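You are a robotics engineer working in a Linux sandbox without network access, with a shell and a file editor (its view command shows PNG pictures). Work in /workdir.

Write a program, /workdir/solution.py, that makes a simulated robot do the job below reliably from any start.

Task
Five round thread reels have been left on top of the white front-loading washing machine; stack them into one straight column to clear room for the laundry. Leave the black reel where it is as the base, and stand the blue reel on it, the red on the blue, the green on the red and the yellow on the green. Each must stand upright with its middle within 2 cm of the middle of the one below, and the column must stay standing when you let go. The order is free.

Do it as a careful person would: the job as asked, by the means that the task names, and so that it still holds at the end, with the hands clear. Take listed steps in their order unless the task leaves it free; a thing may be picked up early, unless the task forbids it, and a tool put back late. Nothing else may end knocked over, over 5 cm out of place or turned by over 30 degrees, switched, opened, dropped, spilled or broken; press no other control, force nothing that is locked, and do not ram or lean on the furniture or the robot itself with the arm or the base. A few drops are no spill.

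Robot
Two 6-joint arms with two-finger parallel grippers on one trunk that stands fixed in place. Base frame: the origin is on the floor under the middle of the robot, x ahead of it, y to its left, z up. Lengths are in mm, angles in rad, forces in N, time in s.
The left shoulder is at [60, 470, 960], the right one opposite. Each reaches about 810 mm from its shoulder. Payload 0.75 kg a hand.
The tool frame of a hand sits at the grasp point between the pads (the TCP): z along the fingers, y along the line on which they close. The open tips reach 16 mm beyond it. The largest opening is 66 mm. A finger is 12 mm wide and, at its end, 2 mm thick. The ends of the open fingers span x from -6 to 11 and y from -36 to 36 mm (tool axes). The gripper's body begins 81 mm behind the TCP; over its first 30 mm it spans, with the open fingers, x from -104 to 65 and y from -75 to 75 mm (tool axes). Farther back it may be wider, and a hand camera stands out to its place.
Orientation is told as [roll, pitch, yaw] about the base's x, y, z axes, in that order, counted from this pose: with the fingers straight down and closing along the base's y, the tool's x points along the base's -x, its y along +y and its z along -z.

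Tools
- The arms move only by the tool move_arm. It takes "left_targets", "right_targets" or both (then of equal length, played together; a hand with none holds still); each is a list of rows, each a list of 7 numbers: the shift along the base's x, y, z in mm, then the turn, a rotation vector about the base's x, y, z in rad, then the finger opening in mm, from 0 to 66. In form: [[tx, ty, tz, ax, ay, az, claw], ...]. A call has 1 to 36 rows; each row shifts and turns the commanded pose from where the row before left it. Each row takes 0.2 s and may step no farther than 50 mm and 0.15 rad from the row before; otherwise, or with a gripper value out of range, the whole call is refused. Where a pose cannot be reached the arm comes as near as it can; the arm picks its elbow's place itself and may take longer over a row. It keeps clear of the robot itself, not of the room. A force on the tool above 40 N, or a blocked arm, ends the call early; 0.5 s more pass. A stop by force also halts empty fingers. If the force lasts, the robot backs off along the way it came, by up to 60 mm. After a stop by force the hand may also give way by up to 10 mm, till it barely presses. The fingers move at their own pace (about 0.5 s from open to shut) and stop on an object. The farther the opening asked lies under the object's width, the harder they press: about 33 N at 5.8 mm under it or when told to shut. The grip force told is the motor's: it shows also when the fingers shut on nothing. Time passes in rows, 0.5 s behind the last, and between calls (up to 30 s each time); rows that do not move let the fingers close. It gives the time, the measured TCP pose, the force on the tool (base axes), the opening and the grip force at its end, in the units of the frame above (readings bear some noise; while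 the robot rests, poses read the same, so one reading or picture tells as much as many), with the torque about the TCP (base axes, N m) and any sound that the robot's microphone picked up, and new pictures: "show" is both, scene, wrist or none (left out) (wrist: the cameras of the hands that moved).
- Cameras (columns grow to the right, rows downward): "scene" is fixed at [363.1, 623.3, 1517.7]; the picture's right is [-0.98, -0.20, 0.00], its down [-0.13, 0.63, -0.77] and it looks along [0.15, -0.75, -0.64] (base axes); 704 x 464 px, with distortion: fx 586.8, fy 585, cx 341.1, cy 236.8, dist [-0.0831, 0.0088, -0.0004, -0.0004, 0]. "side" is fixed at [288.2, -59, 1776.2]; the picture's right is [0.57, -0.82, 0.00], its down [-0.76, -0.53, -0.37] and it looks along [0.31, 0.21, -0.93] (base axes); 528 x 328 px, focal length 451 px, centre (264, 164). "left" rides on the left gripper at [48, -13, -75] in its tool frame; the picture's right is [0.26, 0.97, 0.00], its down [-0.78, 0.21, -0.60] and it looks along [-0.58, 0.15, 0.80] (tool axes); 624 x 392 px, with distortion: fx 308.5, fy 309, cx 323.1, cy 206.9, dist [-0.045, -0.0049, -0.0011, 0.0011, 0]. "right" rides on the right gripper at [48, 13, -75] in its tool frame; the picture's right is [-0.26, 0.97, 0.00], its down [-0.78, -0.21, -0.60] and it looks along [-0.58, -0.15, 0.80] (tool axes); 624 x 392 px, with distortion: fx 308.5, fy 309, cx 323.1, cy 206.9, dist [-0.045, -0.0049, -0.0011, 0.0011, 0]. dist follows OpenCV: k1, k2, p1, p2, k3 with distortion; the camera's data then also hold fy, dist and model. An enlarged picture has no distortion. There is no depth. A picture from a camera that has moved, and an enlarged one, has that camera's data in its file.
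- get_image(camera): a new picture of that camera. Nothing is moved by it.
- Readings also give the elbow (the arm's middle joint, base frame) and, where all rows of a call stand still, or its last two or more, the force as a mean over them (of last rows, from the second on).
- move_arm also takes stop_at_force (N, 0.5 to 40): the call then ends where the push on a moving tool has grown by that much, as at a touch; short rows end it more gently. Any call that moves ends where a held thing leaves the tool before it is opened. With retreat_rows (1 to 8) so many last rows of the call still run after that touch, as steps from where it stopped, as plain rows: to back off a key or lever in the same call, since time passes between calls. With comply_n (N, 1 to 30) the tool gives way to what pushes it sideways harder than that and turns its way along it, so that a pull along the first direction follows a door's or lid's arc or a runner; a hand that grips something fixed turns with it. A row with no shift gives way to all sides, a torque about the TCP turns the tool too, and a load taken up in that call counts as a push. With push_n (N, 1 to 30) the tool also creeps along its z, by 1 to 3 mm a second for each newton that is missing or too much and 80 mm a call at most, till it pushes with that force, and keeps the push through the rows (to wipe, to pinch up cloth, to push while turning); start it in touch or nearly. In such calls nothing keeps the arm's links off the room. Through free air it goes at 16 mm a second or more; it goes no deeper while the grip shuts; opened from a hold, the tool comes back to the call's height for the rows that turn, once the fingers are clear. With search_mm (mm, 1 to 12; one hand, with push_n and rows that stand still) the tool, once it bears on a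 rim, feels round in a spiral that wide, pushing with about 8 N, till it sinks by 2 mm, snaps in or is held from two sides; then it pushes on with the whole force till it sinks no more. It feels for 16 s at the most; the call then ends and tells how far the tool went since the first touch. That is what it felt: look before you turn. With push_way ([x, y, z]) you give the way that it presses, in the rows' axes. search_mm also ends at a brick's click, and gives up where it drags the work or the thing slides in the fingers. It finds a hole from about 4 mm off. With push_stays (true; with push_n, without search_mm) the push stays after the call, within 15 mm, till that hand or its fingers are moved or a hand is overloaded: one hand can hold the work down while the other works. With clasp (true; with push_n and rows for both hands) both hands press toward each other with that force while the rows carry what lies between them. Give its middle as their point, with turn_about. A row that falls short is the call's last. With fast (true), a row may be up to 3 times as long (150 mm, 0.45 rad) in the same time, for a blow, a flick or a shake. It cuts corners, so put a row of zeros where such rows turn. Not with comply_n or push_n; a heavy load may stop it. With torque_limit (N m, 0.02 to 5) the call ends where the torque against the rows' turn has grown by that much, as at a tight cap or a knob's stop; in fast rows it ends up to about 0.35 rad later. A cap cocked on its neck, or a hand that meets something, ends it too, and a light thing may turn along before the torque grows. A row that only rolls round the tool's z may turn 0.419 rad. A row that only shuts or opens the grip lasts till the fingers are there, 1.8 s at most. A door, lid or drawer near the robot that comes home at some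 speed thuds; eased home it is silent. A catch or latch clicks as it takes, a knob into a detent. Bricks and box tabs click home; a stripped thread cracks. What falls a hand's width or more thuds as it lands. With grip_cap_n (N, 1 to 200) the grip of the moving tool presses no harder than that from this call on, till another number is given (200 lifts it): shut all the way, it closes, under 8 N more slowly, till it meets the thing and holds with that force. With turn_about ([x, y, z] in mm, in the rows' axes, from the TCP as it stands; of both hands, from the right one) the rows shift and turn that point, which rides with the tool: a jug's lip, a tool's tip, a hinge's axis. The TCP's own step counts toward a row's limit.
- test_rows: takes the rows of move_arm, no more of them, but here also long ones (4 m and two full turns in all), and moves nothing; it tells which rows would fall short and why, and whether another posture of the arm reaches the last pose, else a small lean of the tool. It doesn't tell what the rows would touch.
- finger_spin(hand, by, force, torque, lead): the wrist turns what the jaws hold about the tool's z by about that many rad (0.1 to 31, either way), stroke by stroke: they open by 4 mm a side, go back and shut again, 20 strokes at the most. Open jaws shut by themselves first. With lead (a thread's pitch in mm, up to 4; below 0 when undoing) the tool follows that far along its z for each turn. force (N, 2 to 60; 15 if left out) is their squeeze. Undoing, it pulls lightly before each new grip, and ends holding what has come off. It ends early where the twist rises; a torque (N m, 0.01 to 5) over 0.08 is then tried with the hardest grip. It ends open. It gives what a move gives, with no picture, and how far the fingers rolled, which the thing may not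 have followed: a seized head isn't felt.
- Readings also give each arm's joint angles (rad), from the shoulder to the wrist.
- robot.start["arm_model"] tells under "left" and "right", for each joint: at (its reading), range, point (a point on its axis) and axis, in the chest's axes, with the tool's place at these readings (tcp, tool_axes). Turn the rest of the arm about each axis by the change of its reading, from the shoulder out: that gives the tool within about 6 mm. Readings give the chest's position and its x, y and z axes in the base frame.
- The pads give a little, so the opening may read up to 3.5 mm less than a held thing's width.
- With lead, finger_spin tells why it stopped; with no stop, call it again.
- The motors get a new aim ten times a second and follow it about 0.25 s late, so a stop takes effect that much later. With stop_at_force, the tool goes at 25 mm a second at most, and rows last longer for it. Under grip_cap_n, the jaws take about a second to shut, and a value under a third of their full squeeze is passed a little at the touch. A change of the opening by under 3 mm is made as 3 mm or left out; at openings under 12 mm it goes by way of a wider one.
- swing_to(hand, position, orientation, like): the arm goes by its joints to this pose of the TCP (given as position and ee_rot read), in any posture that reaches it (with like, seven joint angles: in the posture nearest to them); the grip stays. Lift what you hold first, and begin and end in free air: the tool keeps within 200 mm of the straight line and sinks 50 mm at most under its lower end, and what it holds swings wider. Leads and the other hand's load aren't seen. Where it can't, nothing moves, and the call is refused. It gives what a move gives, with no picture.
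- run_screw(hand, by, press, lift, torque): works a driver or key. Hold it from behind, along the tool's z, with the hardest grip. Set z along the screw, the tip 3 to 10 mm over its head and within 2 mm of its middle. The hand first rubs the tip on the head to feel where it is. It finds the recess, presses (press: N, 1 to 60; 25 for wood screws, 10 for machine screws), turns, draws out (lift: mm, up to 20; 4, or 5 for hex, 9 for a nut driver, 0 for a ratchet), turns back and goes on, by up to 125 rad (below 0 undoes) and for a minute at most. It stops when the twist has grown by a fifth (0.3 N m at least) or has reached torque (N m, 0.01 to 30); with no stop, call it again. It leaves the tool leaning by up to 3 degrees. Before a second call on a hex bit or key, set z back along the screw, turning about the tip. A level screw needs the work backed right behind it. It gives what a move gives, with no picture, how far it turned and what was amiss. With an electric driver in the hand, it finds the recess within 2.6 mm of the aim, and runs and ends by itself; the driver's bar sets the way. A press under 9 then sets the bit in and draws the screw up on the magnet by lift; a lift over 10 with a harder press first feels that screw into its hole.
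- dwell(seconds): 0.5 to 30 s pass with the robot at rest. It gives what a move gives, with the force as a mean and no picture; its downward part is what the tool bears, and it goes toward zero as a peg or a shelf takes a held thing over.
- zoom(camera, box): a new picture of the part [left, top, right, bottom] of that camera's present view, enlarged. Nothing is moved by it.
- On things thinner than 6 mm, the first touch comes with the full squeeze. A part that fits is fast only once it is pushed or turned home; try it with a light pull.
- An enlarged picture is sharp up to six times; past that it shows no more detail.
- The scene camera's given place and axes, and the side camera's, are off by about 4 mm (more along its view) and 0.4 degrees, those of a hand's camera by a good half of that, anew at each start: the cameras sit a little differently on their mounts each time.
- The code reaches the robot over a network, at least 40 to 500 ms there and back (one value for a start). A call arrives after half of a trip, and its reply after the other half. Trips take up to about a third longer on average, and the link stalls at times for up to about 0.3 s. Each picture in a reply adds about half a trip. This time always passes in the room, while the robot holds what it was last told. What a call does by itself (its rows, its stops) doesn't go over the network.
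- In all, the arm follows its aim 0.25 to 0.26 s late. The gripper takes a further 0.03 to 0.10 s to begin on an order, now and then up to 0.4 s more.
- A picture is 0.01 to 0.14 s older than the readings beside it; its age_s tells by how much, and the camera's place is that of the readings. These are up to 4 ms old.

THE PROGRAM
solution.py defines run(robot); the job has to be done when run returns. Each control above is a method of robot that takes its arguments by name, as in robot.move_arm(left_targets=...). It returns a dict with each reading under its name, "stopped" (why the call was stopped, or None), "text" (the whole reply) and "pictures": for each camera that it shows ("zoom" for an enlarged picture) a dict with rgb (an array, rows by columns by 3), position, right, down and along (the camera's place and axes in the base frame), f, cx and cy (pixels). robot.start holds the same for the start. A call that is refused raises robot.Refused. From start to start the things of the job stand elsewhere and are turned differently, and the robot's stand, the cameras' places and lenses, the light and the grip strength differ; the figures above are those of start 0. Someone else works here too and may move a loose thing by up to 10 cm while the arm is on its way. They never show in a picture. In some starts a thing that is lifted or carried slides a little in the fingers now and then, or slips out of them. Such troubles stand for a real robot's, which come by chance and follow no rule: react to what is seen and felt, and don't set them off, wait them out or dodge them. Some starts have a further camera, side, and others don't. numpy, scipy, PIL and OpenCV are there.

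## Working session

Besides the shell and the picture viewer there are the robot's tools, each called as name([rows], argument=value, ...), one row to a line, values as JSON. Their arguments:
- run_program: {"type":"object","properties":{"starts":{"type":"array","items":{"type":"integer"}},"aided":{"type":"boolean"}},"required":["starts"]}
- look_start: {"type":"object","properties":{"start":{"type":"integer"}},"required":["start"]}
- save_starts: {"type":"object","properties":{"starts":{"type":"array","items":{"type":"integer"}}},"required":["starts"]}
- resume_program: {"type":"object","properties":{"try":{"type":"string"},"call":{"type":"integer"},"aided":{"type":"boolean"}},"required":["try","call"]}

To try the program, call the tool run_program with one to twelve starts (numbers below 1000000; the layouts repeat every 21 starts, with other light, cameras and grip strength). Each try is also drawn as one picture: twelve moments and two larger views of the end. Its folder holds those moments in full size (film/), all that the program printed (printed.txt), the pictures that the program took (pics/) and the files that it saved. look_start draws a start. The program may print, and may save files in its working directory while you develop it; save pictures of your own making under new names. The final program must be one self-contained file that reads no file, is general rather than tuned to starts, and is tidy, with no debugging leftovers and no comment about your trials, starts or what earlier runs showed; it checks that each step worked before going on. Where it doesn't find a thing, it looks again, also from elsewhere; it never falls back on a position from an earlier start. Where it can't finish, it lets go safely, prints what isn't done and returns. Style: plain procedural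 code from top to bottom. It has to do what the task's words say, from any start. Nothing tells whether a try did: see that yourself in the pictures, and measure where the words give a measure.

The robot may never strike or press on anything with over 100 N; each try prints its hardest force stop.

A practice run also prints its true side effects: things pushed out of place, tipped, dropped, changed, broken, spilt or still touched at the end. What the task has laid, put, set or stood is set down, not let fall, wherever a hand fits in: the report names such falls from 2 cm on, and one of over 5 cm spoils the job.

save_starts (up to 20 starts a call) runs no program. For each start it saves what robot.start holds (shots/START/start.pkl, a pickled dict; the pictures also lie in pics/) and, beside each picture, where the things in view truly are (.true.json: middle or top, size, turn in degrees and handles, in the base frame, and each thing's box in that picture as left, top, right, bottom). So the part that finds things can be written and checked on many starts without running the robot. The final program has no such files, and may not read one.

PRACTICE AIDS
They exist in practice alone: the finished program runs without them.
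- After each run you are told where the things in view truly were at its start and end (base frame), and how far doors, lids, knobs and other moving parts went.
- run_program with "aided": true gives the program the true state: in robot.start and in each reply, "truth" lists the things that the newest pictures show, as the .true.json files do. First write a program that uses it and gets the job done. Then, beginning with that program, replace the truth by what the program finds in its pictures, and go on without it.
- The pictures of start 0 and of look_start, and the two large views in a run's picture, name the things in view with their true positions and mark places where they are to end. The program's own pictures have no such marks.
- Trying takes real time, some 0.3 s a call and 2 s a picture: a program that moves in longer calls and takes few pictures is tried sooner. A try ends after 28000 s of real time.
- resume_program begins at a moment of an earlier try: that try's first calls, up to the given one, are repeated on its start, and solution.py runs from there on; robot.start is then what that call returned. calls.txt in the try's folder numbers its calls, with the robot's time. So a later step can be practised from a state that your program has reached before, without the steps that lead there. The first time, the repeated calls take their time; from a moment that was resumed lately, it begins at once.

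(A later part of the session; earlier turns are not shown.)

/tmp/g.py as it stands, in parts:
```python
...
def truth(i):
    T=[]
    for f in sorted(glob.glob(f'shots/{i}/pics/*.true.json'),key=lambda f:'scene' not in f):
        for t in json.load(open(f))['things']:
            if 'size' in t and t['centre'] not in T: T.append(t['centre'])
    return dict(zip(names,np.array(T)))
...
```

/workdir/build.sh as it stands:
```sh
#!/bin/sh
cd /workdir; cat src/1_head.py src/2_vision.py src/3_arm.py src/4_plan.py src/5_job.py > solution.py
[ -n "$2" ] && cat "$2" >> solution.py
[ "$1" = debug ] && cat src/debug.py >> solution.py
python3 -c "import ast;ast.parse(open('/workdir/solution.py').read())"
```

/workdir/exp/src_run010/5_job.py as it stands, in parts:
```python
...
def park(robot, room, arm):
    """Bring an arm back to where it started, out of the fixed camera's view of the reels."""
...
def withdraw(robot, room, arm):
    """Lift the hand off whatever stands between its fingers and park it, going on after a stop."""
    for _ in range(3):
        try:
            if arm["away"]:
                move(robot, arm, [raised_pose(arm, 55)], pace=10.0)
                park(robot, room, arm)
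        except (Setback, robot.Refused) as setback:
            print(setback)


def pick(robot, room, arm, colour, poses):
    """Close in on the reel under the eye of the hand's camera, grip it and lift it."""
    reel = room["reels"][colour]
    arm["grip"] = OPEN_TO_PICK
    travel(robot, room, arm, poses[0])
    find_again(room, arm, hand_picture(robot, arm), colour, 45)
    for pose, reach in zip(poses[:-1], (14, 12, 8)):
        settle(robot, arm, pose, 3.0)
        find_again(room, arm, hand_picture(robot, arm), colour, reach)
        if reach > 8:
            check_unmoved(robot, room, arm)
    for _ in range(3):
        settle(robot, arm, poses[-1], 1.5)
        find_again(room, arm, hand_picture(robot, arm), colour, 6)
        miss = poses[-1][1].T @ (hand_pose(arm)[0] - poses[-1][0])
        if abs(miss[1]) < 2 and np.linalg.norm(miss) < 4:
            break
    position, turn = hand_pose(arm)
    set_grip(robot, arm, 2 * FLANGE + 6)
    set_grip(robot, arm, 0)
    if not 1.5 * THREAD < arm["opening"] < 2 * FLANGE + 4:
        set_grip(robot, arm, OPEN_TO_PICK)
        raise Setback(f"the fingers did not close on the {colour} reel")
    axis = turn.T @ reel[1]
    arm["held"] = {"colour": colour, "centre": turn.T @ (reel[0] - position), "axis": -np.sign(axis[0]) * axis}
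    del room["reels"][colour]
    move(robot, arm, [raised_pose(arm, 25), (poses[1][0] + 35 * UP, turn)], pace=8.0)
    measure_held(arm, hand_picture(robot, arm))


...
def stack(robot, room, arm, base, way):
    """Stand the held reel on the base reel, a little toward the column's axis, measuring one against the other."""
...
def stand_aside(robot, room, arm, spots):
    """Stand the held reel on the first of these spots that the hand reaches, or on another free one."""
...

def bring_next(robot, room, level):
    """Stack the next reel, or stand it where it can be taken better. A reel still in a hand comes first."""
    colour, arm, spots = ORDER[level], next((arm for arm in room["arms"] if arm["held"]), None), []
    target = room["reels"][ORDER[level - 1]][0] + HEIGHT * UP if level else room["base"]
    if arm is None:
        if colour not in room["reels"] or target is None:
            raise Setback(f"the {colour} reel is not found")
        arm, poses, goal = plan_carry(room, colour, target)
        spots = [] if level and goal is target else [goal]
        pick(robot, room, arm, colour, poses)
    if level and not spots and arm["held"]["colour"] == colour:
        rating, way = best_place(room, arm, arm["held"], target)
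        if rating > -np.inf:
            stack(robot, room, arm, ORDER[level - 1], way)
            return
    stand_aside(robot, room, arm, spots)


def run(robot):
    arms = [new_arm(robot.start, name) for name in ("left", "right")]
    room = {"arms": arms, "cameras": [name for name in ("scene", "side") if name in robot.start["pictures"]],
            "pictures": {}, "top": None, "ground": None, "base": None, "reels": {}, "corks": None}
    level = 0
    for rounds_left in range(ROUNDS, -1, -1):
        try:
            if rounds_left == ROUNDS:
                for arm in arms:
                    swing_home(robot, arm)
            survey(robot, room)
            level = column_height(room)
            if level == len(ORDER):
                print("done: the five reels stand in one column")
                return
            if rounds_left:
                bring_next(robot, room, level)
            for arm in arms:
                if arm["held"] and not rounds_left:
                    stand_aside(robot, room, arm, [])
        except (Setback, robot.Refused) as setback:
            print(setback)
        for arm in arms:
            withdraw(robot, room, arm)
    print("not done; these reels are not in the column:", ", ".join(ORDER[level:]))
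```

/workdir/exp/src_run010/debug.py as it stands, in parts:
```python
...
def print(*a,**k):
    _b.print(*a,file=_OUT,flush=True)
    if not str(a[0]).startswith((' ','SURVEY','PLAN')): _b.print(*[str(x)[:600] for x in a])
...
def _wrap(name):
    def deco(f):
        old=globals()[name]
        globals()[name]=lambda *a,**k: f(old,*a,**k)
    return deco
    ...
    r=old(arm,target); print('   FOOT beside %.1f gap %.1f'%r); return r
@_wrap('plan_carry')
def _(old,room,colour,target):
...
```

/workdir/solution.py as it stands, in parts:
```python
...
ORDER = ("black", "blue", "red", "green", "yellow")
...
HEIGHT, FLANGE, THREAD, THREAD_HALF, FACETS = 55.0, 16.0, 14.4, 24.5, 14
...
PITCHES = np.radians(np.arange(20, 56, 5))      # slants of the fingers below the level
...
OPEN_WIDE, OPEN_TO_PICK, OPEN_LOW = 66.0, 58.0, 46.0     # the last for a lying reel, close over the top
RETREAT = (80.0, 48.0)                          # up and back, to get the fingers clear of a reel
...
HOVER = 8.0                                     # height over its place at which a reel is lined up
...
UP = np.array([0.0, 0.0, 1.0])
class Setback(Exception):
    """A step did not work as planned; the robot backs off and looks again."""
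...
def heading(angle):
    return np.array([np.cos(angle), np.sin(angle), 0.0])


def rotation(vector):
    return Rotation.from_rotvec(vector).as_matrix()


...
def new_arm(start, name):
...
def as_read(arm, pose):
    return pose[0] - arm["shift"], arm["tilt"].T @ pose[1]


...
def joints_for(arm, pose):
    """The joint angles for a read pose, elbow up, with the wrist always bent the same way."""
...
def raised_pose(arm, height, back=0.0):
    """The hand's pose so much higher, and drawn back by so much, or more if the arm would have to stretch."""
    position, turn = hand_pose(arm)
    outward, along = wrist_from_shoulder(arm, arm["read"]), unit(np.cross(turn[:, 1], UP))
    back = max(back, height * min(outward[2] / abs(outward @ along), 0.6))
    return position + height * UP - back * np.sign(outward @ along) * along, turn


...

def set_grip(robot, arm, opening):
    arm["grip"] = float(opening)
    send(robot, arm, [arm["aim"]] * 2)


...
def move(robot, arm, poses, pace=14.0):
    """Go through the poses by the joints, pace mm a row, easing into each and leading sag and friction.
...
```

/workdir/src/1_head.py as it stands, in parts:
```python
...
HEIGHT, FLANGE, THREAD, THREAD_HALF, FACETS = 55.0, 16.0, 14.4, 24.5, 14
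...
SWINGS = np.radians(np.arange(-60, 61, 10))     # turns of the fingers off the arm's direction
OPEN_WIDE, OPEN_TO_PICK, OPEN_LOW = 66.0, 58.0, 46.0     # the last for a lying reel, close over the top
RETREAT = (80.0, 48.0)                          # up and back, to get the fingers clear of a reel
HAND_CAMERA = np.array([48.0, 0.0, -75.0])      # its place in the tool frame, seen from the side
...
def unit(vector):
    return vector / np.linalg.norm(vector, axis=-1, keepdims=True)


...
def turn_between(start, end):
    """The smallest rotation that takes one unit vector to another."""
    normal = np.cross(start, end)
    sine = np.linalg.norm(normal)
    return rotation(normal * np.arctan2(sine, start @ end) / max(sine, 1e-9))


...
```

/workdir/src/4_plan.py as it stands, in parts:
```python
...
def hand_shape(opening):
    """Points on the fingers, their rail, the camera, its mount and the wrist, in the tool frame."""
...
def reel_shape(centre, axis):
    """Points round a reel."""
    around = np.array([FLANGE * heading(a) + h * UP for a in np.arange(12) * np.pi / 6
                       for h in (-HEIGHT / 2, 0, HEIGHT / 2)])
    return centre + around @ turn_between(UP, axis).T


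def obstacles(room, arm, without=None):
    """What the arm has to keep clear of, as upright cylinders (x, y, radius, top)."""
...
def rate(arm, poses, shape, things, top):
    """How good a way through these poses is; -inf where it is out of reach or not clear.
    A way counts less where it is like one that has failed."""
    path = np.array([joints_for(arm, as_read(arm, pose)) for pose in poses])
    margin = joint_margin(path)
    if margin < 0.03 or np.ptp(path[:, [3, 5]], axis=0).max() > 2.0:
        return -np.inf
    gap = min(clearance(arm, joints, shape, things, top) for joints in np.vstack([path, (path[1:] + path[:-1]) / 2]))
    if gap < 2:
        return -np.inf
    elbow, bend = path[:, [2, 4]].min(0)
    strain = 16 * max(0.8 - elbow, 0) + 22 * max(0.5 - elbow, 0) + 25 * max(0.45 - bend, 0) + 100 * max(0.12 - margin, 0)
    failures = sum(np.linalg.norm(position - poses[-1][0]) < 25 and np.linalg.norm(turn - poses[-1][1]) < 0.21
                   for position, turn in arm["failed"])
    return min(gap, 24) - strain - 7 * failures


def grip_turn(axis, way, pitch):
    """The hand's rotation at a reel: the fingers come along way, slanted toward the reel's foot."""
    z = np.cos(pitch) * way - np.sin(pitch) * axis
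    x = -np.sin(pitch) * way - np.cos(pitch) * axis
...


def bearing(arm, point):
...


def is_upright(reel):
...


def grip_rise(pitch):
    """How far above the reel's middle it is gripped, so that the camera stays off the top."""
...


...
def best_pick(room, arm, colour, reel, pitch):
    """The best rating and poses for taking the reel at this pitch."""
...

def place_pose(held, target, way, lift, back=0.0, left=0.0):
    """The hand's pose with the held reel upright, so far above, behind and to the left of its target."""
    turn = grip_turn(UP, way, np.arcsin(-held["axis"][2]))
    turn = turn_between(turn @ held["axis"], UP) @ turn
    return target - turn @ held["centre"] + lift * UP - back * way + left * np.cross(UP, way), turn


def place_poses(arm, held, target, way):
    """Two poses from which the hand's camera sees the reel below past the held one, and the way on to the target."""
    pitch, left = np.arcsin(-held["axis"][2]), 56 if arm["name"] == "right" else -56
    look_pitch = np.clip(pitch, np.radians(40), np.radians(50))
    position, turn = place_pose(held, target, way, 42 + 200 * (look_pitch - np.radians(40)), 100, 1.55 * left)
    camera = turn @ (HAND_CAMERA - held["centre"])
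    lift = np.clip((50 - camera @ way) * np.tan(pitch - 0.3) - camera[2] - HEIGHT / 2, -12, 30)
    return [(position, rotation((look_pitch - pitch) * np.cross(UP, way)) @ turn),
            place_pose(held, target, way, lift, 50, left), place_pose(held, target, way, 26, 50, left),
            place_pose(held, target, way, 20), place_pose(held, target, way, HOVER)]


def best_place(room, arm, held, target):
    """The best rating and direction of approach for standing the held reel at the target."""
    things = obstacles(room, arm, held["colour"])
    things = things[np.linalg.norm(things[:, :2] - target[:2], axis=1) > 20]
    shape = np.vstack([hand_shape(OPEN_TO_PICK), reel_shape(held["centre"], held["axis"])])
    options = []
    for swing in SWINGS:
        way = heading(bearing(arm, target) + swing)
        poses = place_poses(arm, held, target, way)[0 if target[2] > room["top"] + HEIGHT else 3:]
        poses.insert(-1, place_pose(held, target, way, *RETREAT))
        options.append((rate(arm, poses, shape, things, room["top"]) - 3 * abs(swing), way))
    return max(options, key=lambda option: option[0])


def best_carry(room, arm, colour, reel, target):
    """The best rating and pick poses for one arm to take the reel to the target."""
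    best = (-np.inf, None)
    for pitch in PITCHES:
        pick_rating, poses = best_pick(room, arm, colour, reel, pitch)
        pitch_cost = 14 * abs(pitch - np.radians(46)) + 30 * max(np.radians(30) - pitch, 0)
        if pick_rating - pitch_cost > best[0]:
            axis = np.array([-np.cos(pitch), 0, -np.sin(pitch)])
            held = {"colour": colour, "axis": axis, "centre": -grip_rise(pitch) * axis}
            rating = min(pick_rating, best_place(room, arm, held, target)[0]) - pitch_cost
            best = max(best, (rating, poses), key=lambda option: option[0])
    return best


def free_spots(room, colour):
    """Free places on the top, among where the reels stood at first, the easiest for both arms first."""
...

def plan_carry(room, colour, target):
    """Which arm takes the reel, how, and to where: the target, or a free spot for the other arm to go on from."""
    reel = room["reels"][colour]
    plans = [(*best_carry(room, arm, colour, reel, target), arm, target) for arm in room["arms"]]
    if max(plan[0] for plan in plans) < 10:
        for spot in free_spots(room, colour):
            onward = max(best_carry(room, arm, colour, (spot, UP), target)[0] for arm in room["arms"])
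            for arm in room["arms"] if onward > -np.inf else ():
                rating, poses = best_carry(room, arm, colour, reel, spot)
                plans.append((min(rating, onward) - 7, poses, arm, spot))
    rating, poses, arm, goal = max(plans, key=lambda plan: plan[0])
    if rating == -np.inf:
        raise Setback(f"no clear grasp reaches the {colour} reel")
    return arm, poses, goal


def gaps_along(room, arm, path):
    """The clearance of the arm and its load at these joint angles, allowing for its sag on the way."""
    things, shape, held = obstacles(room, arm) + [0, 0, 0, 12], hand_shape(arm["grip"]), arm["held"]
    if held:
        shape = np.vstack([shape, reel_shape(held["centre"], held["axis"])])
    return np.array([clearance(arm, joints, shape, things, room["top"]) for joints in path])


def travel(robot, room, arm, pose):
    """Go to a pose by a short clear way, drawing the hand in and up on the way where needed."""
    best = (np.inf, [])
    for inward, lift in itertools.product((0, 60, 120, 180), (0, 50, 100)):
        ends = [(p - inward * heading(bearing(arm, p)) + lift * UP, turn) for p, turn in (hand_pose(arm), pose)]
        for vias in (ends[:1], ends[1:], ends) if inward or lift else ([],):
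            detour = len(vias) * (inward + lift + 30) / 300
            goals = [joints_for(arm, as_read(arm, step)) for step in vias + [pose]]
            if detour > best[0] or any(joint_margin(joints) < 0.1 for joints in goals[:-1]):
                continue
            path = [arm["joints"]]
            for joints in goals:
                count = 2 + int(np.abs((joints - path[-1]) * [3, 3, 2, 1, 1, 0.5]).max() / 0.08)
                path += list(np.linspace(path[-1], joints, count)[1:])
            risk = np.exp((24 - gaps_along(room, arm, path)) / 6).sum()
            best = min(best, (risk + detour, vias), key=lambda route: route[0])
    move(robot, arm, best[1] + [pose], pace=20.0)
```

```bash
cd /workdir && python3 - <<'E'
def sub(f,a,b):
    s=open(f).read(); assert s.count(a)==1,(f,a,s.count(a)); open(f,'w').write(s.replace(a,b))
s=open('src/4_plan.py').read()
a,b=s.index('def plan_carry'),s.index('def gaps_along')
s=s[:a]+'''def place_in_column(room, level):
    """Where the reel of this level belongs: on the one below, which may still have to be stacked."""
    below = room["reels"].get(ORDER[level - 1]) if level else None
    stands = below is not None and np.linalg.norm(below[0] - room["base"] - (level - 1) * HEIGHT * UP) < HEIGHT / 2
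    return below[0] + HEIGHT * UP if stands else room["base"] + level * HEIGHT * UP


def grown(room, height):
    """The room as it will be when the column is so many reels high."""
    column = {ORDER[level]: (place_in_column(room, level), UP) for level in range(height)}
    return dict(room, reels={**room["reels"], **column})


def best_plan(plans):
    """A plan is (rating, pick poses, arm, colour, spot); with no spot the reel goes to its place in the column."""
    return max([(-np.inf,)] + plans, key=lambda plan: plan[0])


def plan_direct(room, colour, reel):
    target = place_in_column(room, ORDER.index(colour))
    return best_plan([(*best_carry(room, arm, colour, reel, target), arm, colour, None) for arm in room["arms"]])


def plan_relay(room, colour):
    """The best plan to stand the reel on a free spot, from which it can be stacked when its turn comes."""
    best, later = best_plan([]), grown(room, ORDER.index(colour))
    for spot in free_spots(room, colour):
        onward = plan_direct(later, colour, (spot, UP))[0]
        for arm in room["arms"] if onward - 7 > best[0] else ():
            rating, poses = best_carry(room, arm, colour, room["reels"][colour], spot)
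            best = best_plan([best, (min(rating, onward) - 7, poses, arm, colour, spot)])
    return best


def plan_reel(room, colour):
    direct = plan_direct(room, colour, room["reels"][colour])
    return direct if direct[0] > 10 else best_plan([direct, plan_relay(room, colour)])


def ease_of_pick(room, colour):
    return max(best_pick(room, arm, colour, room["reels"][colour], pitch)[0]
               for arm in room["arms"] for pitch in PITCHES[2::2])


def plan_next(room, level):
    """The plan for this level's reel. Before it comes a reel that the column is about to wall in,
    or one that stands in the way."""
    waiting = [colour for colour in ORDER[level + 1:] if colour in room["reels"]]
    for colour in waiting:
        final = ease_of_pick(grown(room, ORDER.index(colour)), colour)
        if final < 12 and ease_of_pick(grown(room, level + 1), colour) < min(ease_of_pick(room, colour) - 3, 14):
            plan = plan_relay(room, colour)
            if plan[0] + 4 > final:
                return plan
    best = plan_reel(room, ORDER[level])
    for colour in waiting if best[0] < 0 else ():
        cleared = dict(room, reels={other: reel for other, reel in room["reels"].items() if other != colour})
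        if plan_reel(cleared, ORDER[level])[0] > best[0] + 5:
            best = best_plan([best, plan_relay(room, colour)])
    if best[0] == -np.inf:
        raise Setback(f"no clear grasp reaches the {ORDER[level]} reel")
    return best


'''+s[b:]
open('src/4_plan.py','w').write(s)

f='src/5_job.py'
sub(f,'''    """Lift the hand off whatever stands between its fingers and park it, going on after a stop."""
    for _ in range(3):
        try:
            if arm["away"]:
                move(robot, arm, [raised_pose(arm, 55)], pace=10.0)
                park(robot, room, arm)
''','''    """Lift the hand off whatever stands between its fingers and park it, going on after a stop."""
    for _ in range(3):
        try:
            if arm["away"] and gaps_along(room, arm, [arm["joints"]])[0] < 40:
                move(robot, arm, [raised_pose(arm, *RETREAT)], pace=10.0)
            park(robot, room, arm)
''')
sub(f,'''    reel = room["reels"][colour]
    arm["grip"] = OPEN_TO_PICK
    travel(''','''    reel = room["reels"][colour]
    opening = arm["grip"] = OPEN_TO_PICK if is_upright(reel) else OPEN_LOW
    travel(''')
sub(f,'''        set_grip(robot, arm, OPEN_TO_PICK)
        raise Setback(f"the fingers did not close''','''        set_grip(robot, arm, opening)
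        raise Setback(f"the fingers did not close''')
sub(f,'''    arm["held"] = {"colour": colour, "centre": turn.T @ (reel[0] - position), "axis": -np.sign(axis[0]) * axis}
''','''    arm["held"] = {"colour": colour, "centre": turn.T @ (reel[0] - position), "axis": -np.sign(axis[0]) * axis,
                   "tries": 0}
''')
s=open(f).read()
a,b=s.index('def bring_next'),s.index('def run(')
s=s[:a]+'''def bring_next(robot, room, level):
    """Stack the next reel, or stand a reel where it can be taken better. A reel still in a hand comes first.
    A grasp or a way to the column is listed as failed till it has worked."""
    colour, arm, spot = ORDER[level], next((arm for arm in room["arms"] if arm["held"]), None), None
    if arm is None:
        if colour not in room["reels"] or room["base"] is None:
            raise Setback(f"the {colour} reel is not found")
        _, poses, arm, taken, spot = plan_next(room, level)
        arm["failed"].append(poses[-1])
        pick(robot, room, arm, taken, poses)
        arm["failed"].pop()
    held = arm["held"]
    held["tries"] += 1
    if spot is None and held["colour"] == colour == "black":
        spot = room["base"]
    if spot is None and held["colour"] == colour and held["tries"] <= 3:
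        target = place_in_column(room, level)
        rating, way = best_place(room, arm, held, target)
        if rating > -np.inf:
            arm["failed"].append(place_pose(held, target, way, HOVER))
            stack(robot, room, arm, ORDER[level - 1], way)
            arm["failed"].pop()
            return
    stand_aside(robot, room, arm, [] if spot is None else [spot])


'''+s[b:]
open(f,'w').write(s)
f='src/debug.py'
s=open(f).read()
a,b=s.index("@_wrap('plan_carry')"),s.index("_LOG=[]")
s=s[:a]+'''@_wrap('plan_next')
def _(old,room,level):
    t=_time.process_time(); plan=old(room,level); r,poses,arm,colour,spot=plan; z=poses[-1][1][:,2]
    print('PLAN',colour,arm['name'],'pitch %.0f swing %.0f'%(np.degrees(np.arcsin(-z[2])),np.degrees(np.arctan2(z[1],z[0])-bearing(arm,poses[-1][0]))),'direct' if spot is None else 'RELAY %s'%spot,'rate %.1f'%r,'cpu %.1f'%(_time.process_time()-t))
    return plan
@_wrap('best_place')
def _(old,room,arm,held,target):
    r=old(room,arm,held,target)
    if 'tries' in held: print('   place way: rate %.1f swing %.0f'%(r[0],np.degrees(np.arctan2(r[1][1],r[1][0])-bearing(arm,target))))
    return r
'''+s[b:]
open(f,'w').write(s)
E
./build.sh; head -20 /tmp/g.py
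cat > /tmp/p.py <<'E'
exec(open('/tmp/g.py').read().split("if __name__")[0])
exec(open('/tmp/sol.py').read())
mode=sys.argv[1]
for i in [int(a) for a in sys.argv[2:]] or range(21):
    rng=np.random.default_rng(i); seed=i; i%=21
    s=pickle.load(open(f'shots/{i}/start.pkl','rb')); T=truth(i)
    arms=[new_arm(s,n) for n in ('left','right')]
    room={'arms':arms,'top':850,'reels':{n:(T[n]+[0,0,.5],UP) for n in ORDER},'base':T['black']+[0,0,.5],'corks':[(T['cork'],18)],'ground':Delaunay([T[n][:2] for n in ORDER])}
    out='';t0=time.time()
    if mode!='plain':
        for a in arms: a['shift']=rng.normal(size=3)*6; a['tilt']=rotation(np.radians(rng.normal(size=3)*[3.5,2,0]))
    if mode=='moved':
        c=ORDER[rng.integers(1,5)]
        while True:
            p=room['reels'][c][0]+rng.uniform(40,100)*heading(rng.uniform(0,7))
            if 470<p[0]<720 and all(np.linalg.norm((p-T[n])[:2])>45 for n in T if n!=c): break
        room['reels'][c]=(p,UP); out='[%s %s]'%(c,p[:2].round())
    lv=1
    for k in range(12):
        try: r,poses,arm,c,spot=plan_next(room,lv)
        except Setback as e: out+=' FAIL '+str(e); break
        z=poses[-1][1][:,2]
        out+=' %s:%s p%.0f s%.0f r%.0f%s'%(c[0],arm['name'][0],np.degrees(np.arcsin(-z[2])),np.degrees(np.arctan2(z[1],z[0])-bearing(arm,poses[-1][0])),r,' |' if spot is None else ' ->%s'%spot[:2])
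        room['reels'][c]=(place_in_column(room,lv) if spot is None else spot,UP)
        lv+=spot is None
        if lv==5: break
    print(seed,out,'%.0fs'%(time.time()-t0),flush=True)
E
cp solution.py /tmp/sol.py; export OMP_NUM_THREADS=1 OPENBLAS_NUM_THREADS=1; (python3 /tmp/p.py tilt $(seq 0 20) 41 62 83 35 56 31 > /tmp/p1.txt &  python3 /tmp/p.py moved $(seq 21 48) > /tmp/p2.txt; wait); cat /tmp/p1.txt /tmp/p2.txt
```

```text
import pickle,sys,json,glob,time
exec(open('src/1_head.py').read()+open('src/2_vision.py').read())
np.set_printoptions(suppress=True,precision=1,linewidth=200)
names=['blue','black','red','green','yellow','cork']
def truth(i):
    T=[]
    for f in sorted(glob.glob(f'shots/{i}/pics/*.true.json'),key=lambda f:'scene' not in f):
        for t in json.load(open(f))['things']:
            if 'size' in t and t['centre'] not in T: T.append(t['centre'])
    return dict(zip(names,np.array(T)))
if __name__=='__main__':
  for i in range(40):
    s=pickle.load(open(f'shots/{i}/start.pkl','rb')); T=truth(i); pic=s['pictures']['scene']; out=''; t0=time.time()
    for n in names[:5]:
        C=reel_candidates(pic,n,np.arange(720,1051,40) if n=='blue' else [877.5],[UP],3)
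        sc,c,a=C[0]
        f=fit_reel(pic,colour_mask(pic,n),c,a,c,60,0.02)
        e=pic['position']; c2=e+(f[0]-e)*(877.5-e[2])/(f[0][2]-e[2])
        out+=f' {n[:3]} {sc:.2f}/{C[1][0] if len(C)>1 else 0:.2f} q{f[2]:.2f} dz{f[0][2]-877.5:4.0f} e{np.linalg.norm(c2-T[n]):3.0f}|'
    print(i,out,'%.1fs'%(time.time()-t0))
0  b:l p45 s-30 r22 | r:l p40 s0 r15 | g:l p35 s-30 r19 | y:r p30 s20 r10 | 2s
1  b:l p45 s20 r23 | r:l p40 s10 r17 | g:l p35 s20 r19 | y:r p40 s-0 r9 ->[570. -45.] y:l p30 s20 r17 | 4s
2  b:l p45 s20 r23 | r:l p40 s0 r22 | g:l p45 s-10 r21 | y:r p45 s-0 r13 ->[525. -15.] y:l p35 s20 r20 | 4s
3  b:l p45 s-30 r22 | r:r p55 s10 r14 ->[480. -45.] r:l p45 s20 r23 | g:l p45 s-20 r23 | y:r p45 s-10 r14 ->[480. -45.] y:l p40 s20 r21 | 10s
4  b:l p45 s-20 r22 | r:r p40 s-40 r19 | g:l p45 s-20 r23 | y:r p30 s-30 r13 | 2s
5  b:r p45 s20 r23 | r:r p45 s-20 r23 | g:l p25 s-20 r7 | y:r p45 s30 r22 | 5s
6  b:r p40 s-20 r20 | r:r p35 s-30 r19 | g:l p30 s-30 r11 | y:r p30 s-30 r12 | 2s
7  b:l p40 s-30 r17 | r:r p40 s-50 r19 | g:l p30 s20 r12 | y:r p30 s20 r13 | 2s
8  b:r p40 s-10 r20 | r:r p45 s-30 r21 | g:l p35 s-10 r9 ->[540.  60.] g:r p40 s-10 r19 | y:r p30 s-20 r18 | 5s
9  b:r p45 s0 r21 | r:r p45 s-30 r22 | g:l p50 s0 r16 ->[540.   0.] g:r p45 s-20 r23 | y:r p35 s20 r20 | 5s
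10  b:l p45 s-30 r22 | r:l p30 s-10 r10 | g:l p40 s-40 r13 | y:r p45 s-0 r14 ->[555.   0.] y:l p40 s20 r21 | 4s
11  b:l p45 s-30 r22 | r:l p45 s-0 r22 | g:l p40 s20 r21 | y:r p45 s-20 r12 ->[510. 105.] y:l p35 s-30 r19 | 5s
12  b:l p45 s-30 r22 | r:r p55 s10 r14 ->[525. -15.] r:l p45 s20 r23 | g:l p45 s-30 r22 | y:r p50 s-0 r13 ->[525. -15.] y:l p40 s20 r20 | 8s
13  b:r p30 s20 r15 | r:r p55 s20 r20 | g:l p45 s-20 r16 ->[525.   0.] g:r p50 s0 r23 | y:r p45 s20 r22 | 6s
14  b:l p45 s10 r16 ->[540.  45.] b:r p45 s20 r23 | r:r p55 s20 r18 | g:l p45 s0 r16 ->[540.  45.] g:r p45 s-20 r23 | y:r p30 s40 r10 | 9s
15  b:r p45 s-0 r22 | r:r p45 s-60 r20 | g:l p45 s0 r13 ->[540.   0.] g:r p35 s-20 r20 | y:r p30 s-20 r18 | 5s
16  b:r p45 s-20 r23 | r:r p45 s-30 r22 | g:r p40 s-10 r17 | y:r p45 s30 r22 | 2s
17  b:l p45 s-20 r23 | r:l p35 s0 r15 | g:l p35 s-20 r20 | y:r p45 s0 r10 ->[540. -45.] y:l p30 s20 r17 | 4s
18  b:l p45 s20 r23 | r:r p45 s-50 r21 | g:l p35 s20 r20 | y:r p30 s-20 r18 | 2s
19  b:l p45 s-30 r22 | r:r p35 s-30 r19 | g:l p35 s-30 r19 | y:r p25 s-20 r12 | 2s
20  b:l p45 s-30 r9 ->[570.   0.] b:r p30 s-20 r16 | r:r p50 s10 r6 ->[570.   0.] r:r p30 s-20 r13 | g:l p45 s0 r-2 ->[570.  45.] g:r p25 s-20 r5 | FAIL no clear grasp reaches the yellow reel 17s
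41  b:l p45 s-20 r10 ->[570.  45.] b:r p35 s-20 r17 | r:r p50 s10 r8 ->[570.   0.] r:r p30 s-30 r15 | g:l p40 s-0 r4 ->[570.  45.] g:r p30 s-20 r11 | y:r p20 s20 r-4 | 14s
62  b:l p45 s-20 r8 ->[570.  45.] b:r p30 s-20 r15 | r:r p50 s10 r5 ->[570.   0.] r:r p30 s-20 r12 | g:l p40 s-0 r-2 ->[570.  45.] g:r p25 s-20 r5 | FAIL no clear grasp reaches the yellow reel 18s
83  b:l p45 s-20 r11 ->[570.  45.] b:r p35 s-20 r18 | r:r p50 s10 r9 ->[570.   0.] r:r p30 s-30 r16 | g:l p40 s10 r6 ->[570.  45.] g:r p30 s-20 r13 | y:r p25 s20 r-2 | 11s
35  b:l p45 s-30 r15 ->[540.   0.] b:r p45 s0 r24 | r:r p50 s20 r18 | g:l p50 s0 r14 ->[540.   0.] g:r p40 s-20 r21 | y:r p30 s40 r6 | 10s
56  b:l p45 s-30 r15 ->[540.   0.] b:r p50 s0 r23 | r:r p55 s10 r20 | g:l p45 s20 r16 ->[540.   0.] g:r p45 s-20 r23 | y:r p30 s40 r10 | 12s
31  b:l p45 s-30 r22 | r:r p45 s-30 r15 ->[555.   0.] r:l p45 s0 r24 | g:l p40 s-40 r14 | y:r p45 s-20 r14 ->[555.   0.] y:l p40 s20 r21 | 8s
21 [green [687. 200.]] b:l p45 s-30 r22 | r:l p40 s-10 r15 | g:l p35 s-20 r19 | y:r p45 s0 r10 ->[525. -15.] y:l p30 s20 r17 | 5s
22 [red [562.  -0.]] b:l p45 s-30 r22 | r:r p30 s-20 r14 | g:l p35 s-30 r20 | y:r p45 s-0 r7 ->[555.   0.] y:l p35 s20 r14 | 5s
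23 [red [484.  -7.]] b:l p45 s20 r23 | r:l p45 s0 r23 | g:l p40 s-20 r21 | y:r p45 s-0 r12 ->[525.  30.] y:l p30 s20 r19 | 5s
24 [red [ 488. -141.]] b:l p45 s-30 r22 | r:r p35 s-40 r18 | g:l p45 s-20 r22 | y:r p25 s10 r11 | 2s
25 [red [528. -81.]] b:l p45 s20 r23 | r:r p35 s-20 r20 | g:l p40 s20 r21 | y:r p25 s-20 r13 | 2s
26 [blue [478. 116.]] b:r p40 s20 r17 | r:r p45 s-30 r22 | g:l p30 s-20 r14 | y:r p45 s30 r22 | 2s
27 [red [493. -26.]] b:l p40 s-30 r14 | r:r p35 s20 r19 | g:l p30 s-30 r14 | y:r p30 s20 r14 | 2s
28 [green [695. 127.]] b:l p40 s-30 r17 | r:r p35 s-50 r18 | g:l p30 s20 r13 | y:r p25 s20 r10 | 4s
29 [yellow [ 612. -290.]] b:r p45 s0 r22 | r:r p45 s-30 r22 | g:l p40 s-10 r11 ->[540.  60.] g:r p40 s-20 r20 | y:r p35 s40 r18 | 5s
30 [green [579.  91.]] b:r p30 s-20 r19 | r:r p45 s-30 r22 | g:l p50 s0 r15 ->[540.   0.] g:r p45 s-20 r22 | y:r p35 s30 r20 | 5s
31 [blue [494. 200.]] b:l p45 s-30 r22 | r:r p45 s-30 r15 ->[555.   0.] r:l p45 s0 r24 | g:l p40 s-40 r14 | y:r p45 s-20 r14 ->[555.   0.] y:l p40 s20 r21 | 8s
32 [green [541. 204.]] b:l p45 s50 r13 | r:l p45 s-10 r23 | g:l p45 s-30 r22 | y:r p40 s-20 r13 ->[510. 105.] y:l p35 s-30 r20 | 5s
33 [blue [584. 197.]] b:l p50 s-10 r22 | r:r p55 s10 r14 ->[525. -15.] r:l p45 s10 r23 | g:l p40 s-20 r21 | y:r p50 s-0 r12 ->[525. -15.] y:l p35 s20 r19 | 8s
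34 [red [ 573. -245.]] b:r p30 s20 r15 | r:r p50 s30 r21 | g:l p45 s-20 r16 ->[525.   0.] g:r p45 s-20 r23 | y:r p45 s20 r23 | 5s
35 [green [697. 147.]] b:l p45 s-30 r15 ->[540.   0.] b:r p45 s0 r24 | r:r p50 s20 r18 | g:l p45 s-10 r13 ->[540.   0.] g:r p40 s-20 r21 | y:r p30 s40 r6 | 10s
36 [blue [541. 128.]] b:l p45 s-30 r15 ->[540.   0.] b:r p50 s0 r23 | r:r p45 s-60 r20 | g:l p45 s0 r14 ->[540.   0.] g:r p40 s-20 r21 | y:r p35 s30 r19 | 9s
37 [yellow [ 587. -225.]] b:r p45 s0 r24 | r:r p45 s-20 r22 | g:l p45 s-20 r16 ->[480. -45.] g:r p45 s-10 r23 | y:r p40 s-20 r20 | 6s
38 [red [532. -37.]] b:l p45 s-30 r22 | r:l p45 s20 r23 | g:l p45 s-20 r22 | y:r p50 s0 r12 ->[540. -45.] y:l p40 s20 r19 | 5s
39 [red [ 478. -114.]] b:r p45 s0 r24 | r:r p45 s-30 r22 | g:l p30 s20 r18 | y:r p35 s-30 r20 | 2s
40 [blue [490. 171.]] b:l p45 s-30 r22 | r:r p40 s-30 r21 | g:l p35 s-20 r20 | y:r p30 s20 r16 | 2s
41 [red [ 600. -132.]] b:l p45 s-20 r10 ->[570.  45.] b:r p35 s20 r17 | r:r p50 s-20 r8 ->[570.   0.] r:r p30 s-30 r15 | g:l p40 s-0 r4 ->[570.  45.] g:r p30 s-20 r11 | y:r p20 s20 r-4 | 10s
42 [yellow [ 566. -140.]] b:l p45 s-20 r22 | r:l p40 s0 r17 | g:l p35 s-20 r20 | y:r p40 s60 r10 ->[525. 105.] y:l p30 s-20 r18 | 5s
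43 [blue [484. 222.]] b:l p40 s-30 r21 | r:l p35 s10 r16 | g:l p30 s20 r18 | y:r p40 s-0 r5 ->[570. -45.] y:l p25 s20 r12 | 4s
44 [red [ 547. -156.]] b:l p45 s-30 r22 | r:r p55 s-30 r13 ->[525. -15.] r:l p45 s20 r23 | g:l p45 s-20 r23 | y:r p45 s-0 r13 ->[525. -15.] y:l p45 s20 r21 | 9s
45 [blue [535. 144.]] b:l p45 s-30 r22 | r:r p55 s20 r12 ->[480. -45.] r:l p45 s20 r23 | g:l p45 s-20 r23 | y:r p45 s-20 r14 ->[480.   0.] y:l p40 s30 r21 | 10s
46 [yellow [ 562. -150.]] b:l p45 s-30 r22 | r:r p40 s-40 r20 | g:l p45 s-20 r22 | y:r p30 s-20 r14 | 2s
47 [yellow [ 550. -273.]] b:r p45 s20 r22 | r:r p45 s-30 r22 | g:l p40 s0 r4 ->[480. -45.] g:r p30 s-20 r11 | y:r p45 s30 r22 | 5s
48 [red [561. -47.]] b:r p40 s-20 r20 | r:r p35 s-20 r19 | g:l p30 s-20 r13 | y:r p25 s-20 r11 | 2s
```

```bash
cd /workdir && python3 - <<'E'
def sub(f,a,b):
    s=open(f).read(); assert s.count(a)==1,(f,a,s.count(a)); open(f,'w').write(s.replace(a,b))
s=open('src/4_plan.py').read()
a,b=s.index('def place_pose('),s.index('def best_carry')
s=s[:a]+'''def place_pose(held, target, way, lift, back=0.0, left=0.0):
    """The hand's pose with the held reel so far above, behind and to the left of its target.
    The reel stands square to the way, so it leans back a little where that rises."""
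    across = unit(np.cross(UP, way))
    axis = np.cross(way, across)
    turn = grip_turn(axis, way, np.arcsin(-held["axis"][2]))
    turn = turn_between(turn @ held["axis"], axis) @ turn
    centre = target + HEIGHT / 2 * (axis - UP) + (lift + FLANGE * way[2]) * UP
    return centre - turn @ held["centre"] - back * np.cross(across, UP) + left * across, turn


def place_poses(arm, held, target, way):
    """Two poses from which the hand's camera sees the reel below past the held one, and the way on to the target."""
    pitch, left = np.arcsin(-held["axis"][2]) - way[2], 56 if arm["name"] == "right" else -56
    look_pitch = np.clip(pitch, np.radians(40), np.radians(50))
    position, turn = place_pose(held, target, way, 42 + 200 * (look_pitch - np.radians(40)), 100, 1.55 * left)
    camera = turn @ (HAND_CAMERA - held["centre"])
    lift = np.clip((50 + np.hypot(*camera[:2])) * np.tan(pitch - 0.3) - camera[2] - HEIGHT / 2, -12, 30)
    return [(position, rotation((look_pitch - pitch) * np.cross(UP, way)) @ turn),
            place_pose(held, target, way, lift, 50, left), place_pose(held, target, way, 26, 50, left),
            place_pose(held, target, way, 20), place_pose(held, target, way, HOVER)]


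def best_place(room, arm, held, target):
    """The best rating and way of approach for standing the held reel at the target."""
    things = obstacles(room, arm, held["colour"])
    things = things[np.linalg.norm(things[:, :2] - target[:2], axis=1) > 20]
    shape = np.vstack([hand_shape(OPEN_TO_PICK), reel_shape(held["centre"], held["axis"])])
    best = (-np.inf, None)
    for lean, swing in itertools.product(LEANS, SWINGS):
        cost = 70 * lean + 3 * abs(swing)
        if ROOMY - cost > best[0]:
            way = unit(heading(bearing(arm, target) + swing) + lean * UP)
            poses = place_poses(arm, held, target, way)[0 if target[2] > room["top"] + HEIGHT else 3:]
            poses.insert(-1, place_pose(held, target, way, *RETREAT))
            best = max(best, (rate(arm, poses, shape, things, room["top"]) - cost, way), key=lambda option: option[0])
    return best


'''+s[b:]
open('src/4_plan.py','w').write(s)
sub('src/4_plan.py','return min(gap, 24) - strain','return min(gap, ROOMY) - strain')
sub('src/4_plan.py','np.exp((24 - gaps_along','np.exp((ROOMY - gaps_along')
sub('src/1_head.py','''OPEN_WIDE, OPEN_TO_PICK,''','''LEANS = np.radians([0, 4, 8])                   # of a reel that is set down at the end of the arm's reach
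ROOMY = 24.0                                    # a clearance that needs no more
OPEN_WIDE, OPEN_TO_PICK,''')
E
./build.sh; cp solution.py /tmp/sol.py; cat > /tmp/q.py <<'E'
exec(open('/tmp/g.py').read().split("if __name__")[0])
exec(open('/tmp/sol.py').read())
s=pickle.load(open('shots/20/start.pkl','rb')); T=truth(20)
arms=[new_arm(s,n) for n in ('left','right')]
arms[0]['shift']=np.array([-.6,-9.9,6]); arms[0]['tilt']=rotation(np.radians([1,-1.7,0]))
arms[1]['shift']=np.array([-.8,1,7]); arms[1]['tilt']=rotation(np.radians([6,.5,0]))
R={'black': [642.0, -32.9, 881.8], 'blue': [645.9, -31.1, 936.8], 'red': [645.5, -30.0, 991.8], 'green': [648.9, -30.5, 1046.8], 'yellow': [689.7, -83.4, 881.8]}
room={'arms':arms,'top':854.3,'reels':{n:(np.array(R[n]),UP) for n in ORDER},'base':np.array(R['black']),'corks':[(T['cork'],18)],'ground':Delaunay([T[n][:2] for n in ORDER])}
target=place_in_column(room,4); a=arms[1]
for pitch in PITCHES:
    axis = np.array([-np.cos(pitch), 0, -np.sin(pitch)])
    held = {"colour": 'yellow', "axis": axis, "centre": -grip_rise(pitch) * axis}
    r,w=best_place(room,a,held,target)
    print(np.degrees(pitch),'pick',best_pick(room,a,'yellow',room['reels']['yellow'],pitch)[0],'place',r,w if w is None else np.degrees([w[2],np.arctan2(w[1],w[0])-bearing(a,target)]),[round(best_pick(room,a,'yellow',(sp,UP),pitch)[0],1) for sp in free_spots(room,'yellow')])
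    w=heading(bearing(a,target))
    print('     ',[joints_for(a,as_read(a,p))[[2,4]].round(2).tolist() for p in place_poses(a,held,target,w)])
print(free_spots(room,'yellow'))
print(plan_next(room,4))
E
python3 /tmp/q.py
```

```text
20.0 pick 11.236114479953573 place 5.348585990147013 [4. 0.] [np.float64(23.0), np.float64(13.9), np.float64(23.0), np.float64(-inf), np.float64(-inf), np.float64(-inf)]
      [[0.34, 1.19], [0.87, 0.4], [0.73, 0.52], [0.16, 0.75], [0.28, 0.67]]
25.0 pick 9.969835011110375 place 3.619390265365844 [7.9 0. ] [np.float64(22.0), np.float64(10.9), np.float64(23.0), np.float64(-inf), np.float64(-inf), np.float64(-inf)]
      [[0.42, 1.13], [0.76, 0.56], [0.64, 0.66], [0.16, 0.84], [0.16, 0.82]]
29.999999999999996 pick 8.947533672076256 place -inf None [np.float64(20.6), np.float64(4.8), np.float64(23.0), np.float64(-inf), np.float64(-inf), np.float64(-inf)]
      [[0.47, 1.1], [0.59, 0.75], [0.49, 0.82], [0.16, 0.93], [0.16, 0.91]]
35.0 pick 3.058305363785687 place -inf None [np.float64(19.8), np.float64(-inf), np.float64(23.0), np.float64(-inf), np.float64(-inf), np.float64(-inf)]
      [[0.47, 1.1], [0.34, 0.98], [0.19, 1.07], [0.16, 1.03], [0.16, 1.02]]
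40.0 pick -8.077615719359695 place -inf None [np.float64(19.9), np.float64(-inf), np.float64(23.5), np.float64(-inf), np.float64(-inf), np.float64(-inf)]
      [[0.47, 1.1], [0.16, 1.17], [0.16, 1.18], [0.16, 1.13], [0.16, 1.11]]
45.0 pick -inf place -inf None [np.float64(9.7), np.float64(-inf), np.float64(22.9), np.float64(-inf), np.float64(-inf), np.float64(-inf)]
      [[0.16, 1.37], [0.16, 1.28], [0.16, 1.28], [0.16, 1.23], [0.16, 1.21]]
50.0 pick -inf place -inf None [np.float64(-inf), np.float64(-inf), np.float64(20.5), np.float64(-inf), np.float64(-inf), np.float64(-inf)]
      [[0.16, 1.48], [0.16, 1.37], [0.16, 1.37], [0.16, 1.32], [0.16, 1.3]]
55.0 pick -inf place -inf None [np.float64(-inf), np.float64(-inf), np.float64(13.8), np.float64(-inf), np.float64(-inf), np.float64(-inf)]
      [[0.16, 1.48], [0.16, 1.46], [0.16, 1.46], [0.16, 1.41], [0.16, 1.39]]
[array([570. ,  45. , 881.8]), array([570. ,  90. , 881.8]), array([570. ,   0. , 881.8]), array([615. ,  75. , 881.8]), array([570. , 135. , 881.8]), array([615. , 120. , 881.8])]
(np.float64(-4.129871613488978), [(array([ 625.9, -163.8,  984. ]), array([[-0.5, -0.8,  0.4],
       [-0.6,  0.6,  0.5],
       [-0.7,  0. , -0.7]])), (array([ 653.1, -129.5,  915.5]), array([[-0.3, -0.8,  0.6],
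       [-0.3,  0.6,  0.7],
       [-0.9,  0. , -0.4]])), (array([ 675.6, -101.1,  898.6]), array([[-0.3, -0.8,  0.6],
       [-0.3,  0.6,  0.7],
       [-0.9,  0. , -0.4]])), (array([689.7, -83.4, 888. ]), array([[-0.3, -0.8,  0.6],
       [-0.3,  0.6,  0.7],
       [-0.9,  0. , -0.4]]))], {'name': 'right', 'shoulder': array([  59.9, -470.2,  960.2]), 'upper': np.float64(305.8136197097833), 'fore': np.float64(300.03914744579583), 'hand': np.float64(199.71514714713055), 'shift': array([-0.8,  1. ,  7. ]), 'tilt': array([[ 1. ,  0. ,  0. ],
       [ 0. ,  1. , -0.1],
       [-0. ,  0.1,  1. ]]), 'grip': 66.0, 'held': None, 'away': False, 'way': array([0., 0., 0., 0., 0., 0.]), 'failed': [], 'read': (array([ 281.4,  -70.7, 1079.7]), array([[-1., -0., -0.],
       [ 0.,  1., -0.],
       [ 0., -0., -1.]])), 'joints': array([ 1.1,  1. ,  0.8, -0. ,  1.8,  1.1]), 'opening': 66.0, 'home': (array([ 281.4,  -70.7, 1079.7]), array([[-1., -0., -0.],
       [ 0.,  1., -0.],
       [ 0., -0., -1.]])), 'aim': (array([ 280.9,  -71.5, 1085.5]), array([[-1., -0.,  0.],
       [-0.,  1.,  0.],
       [-0.,  0., -1.]]))}, 'yellow', None)
```

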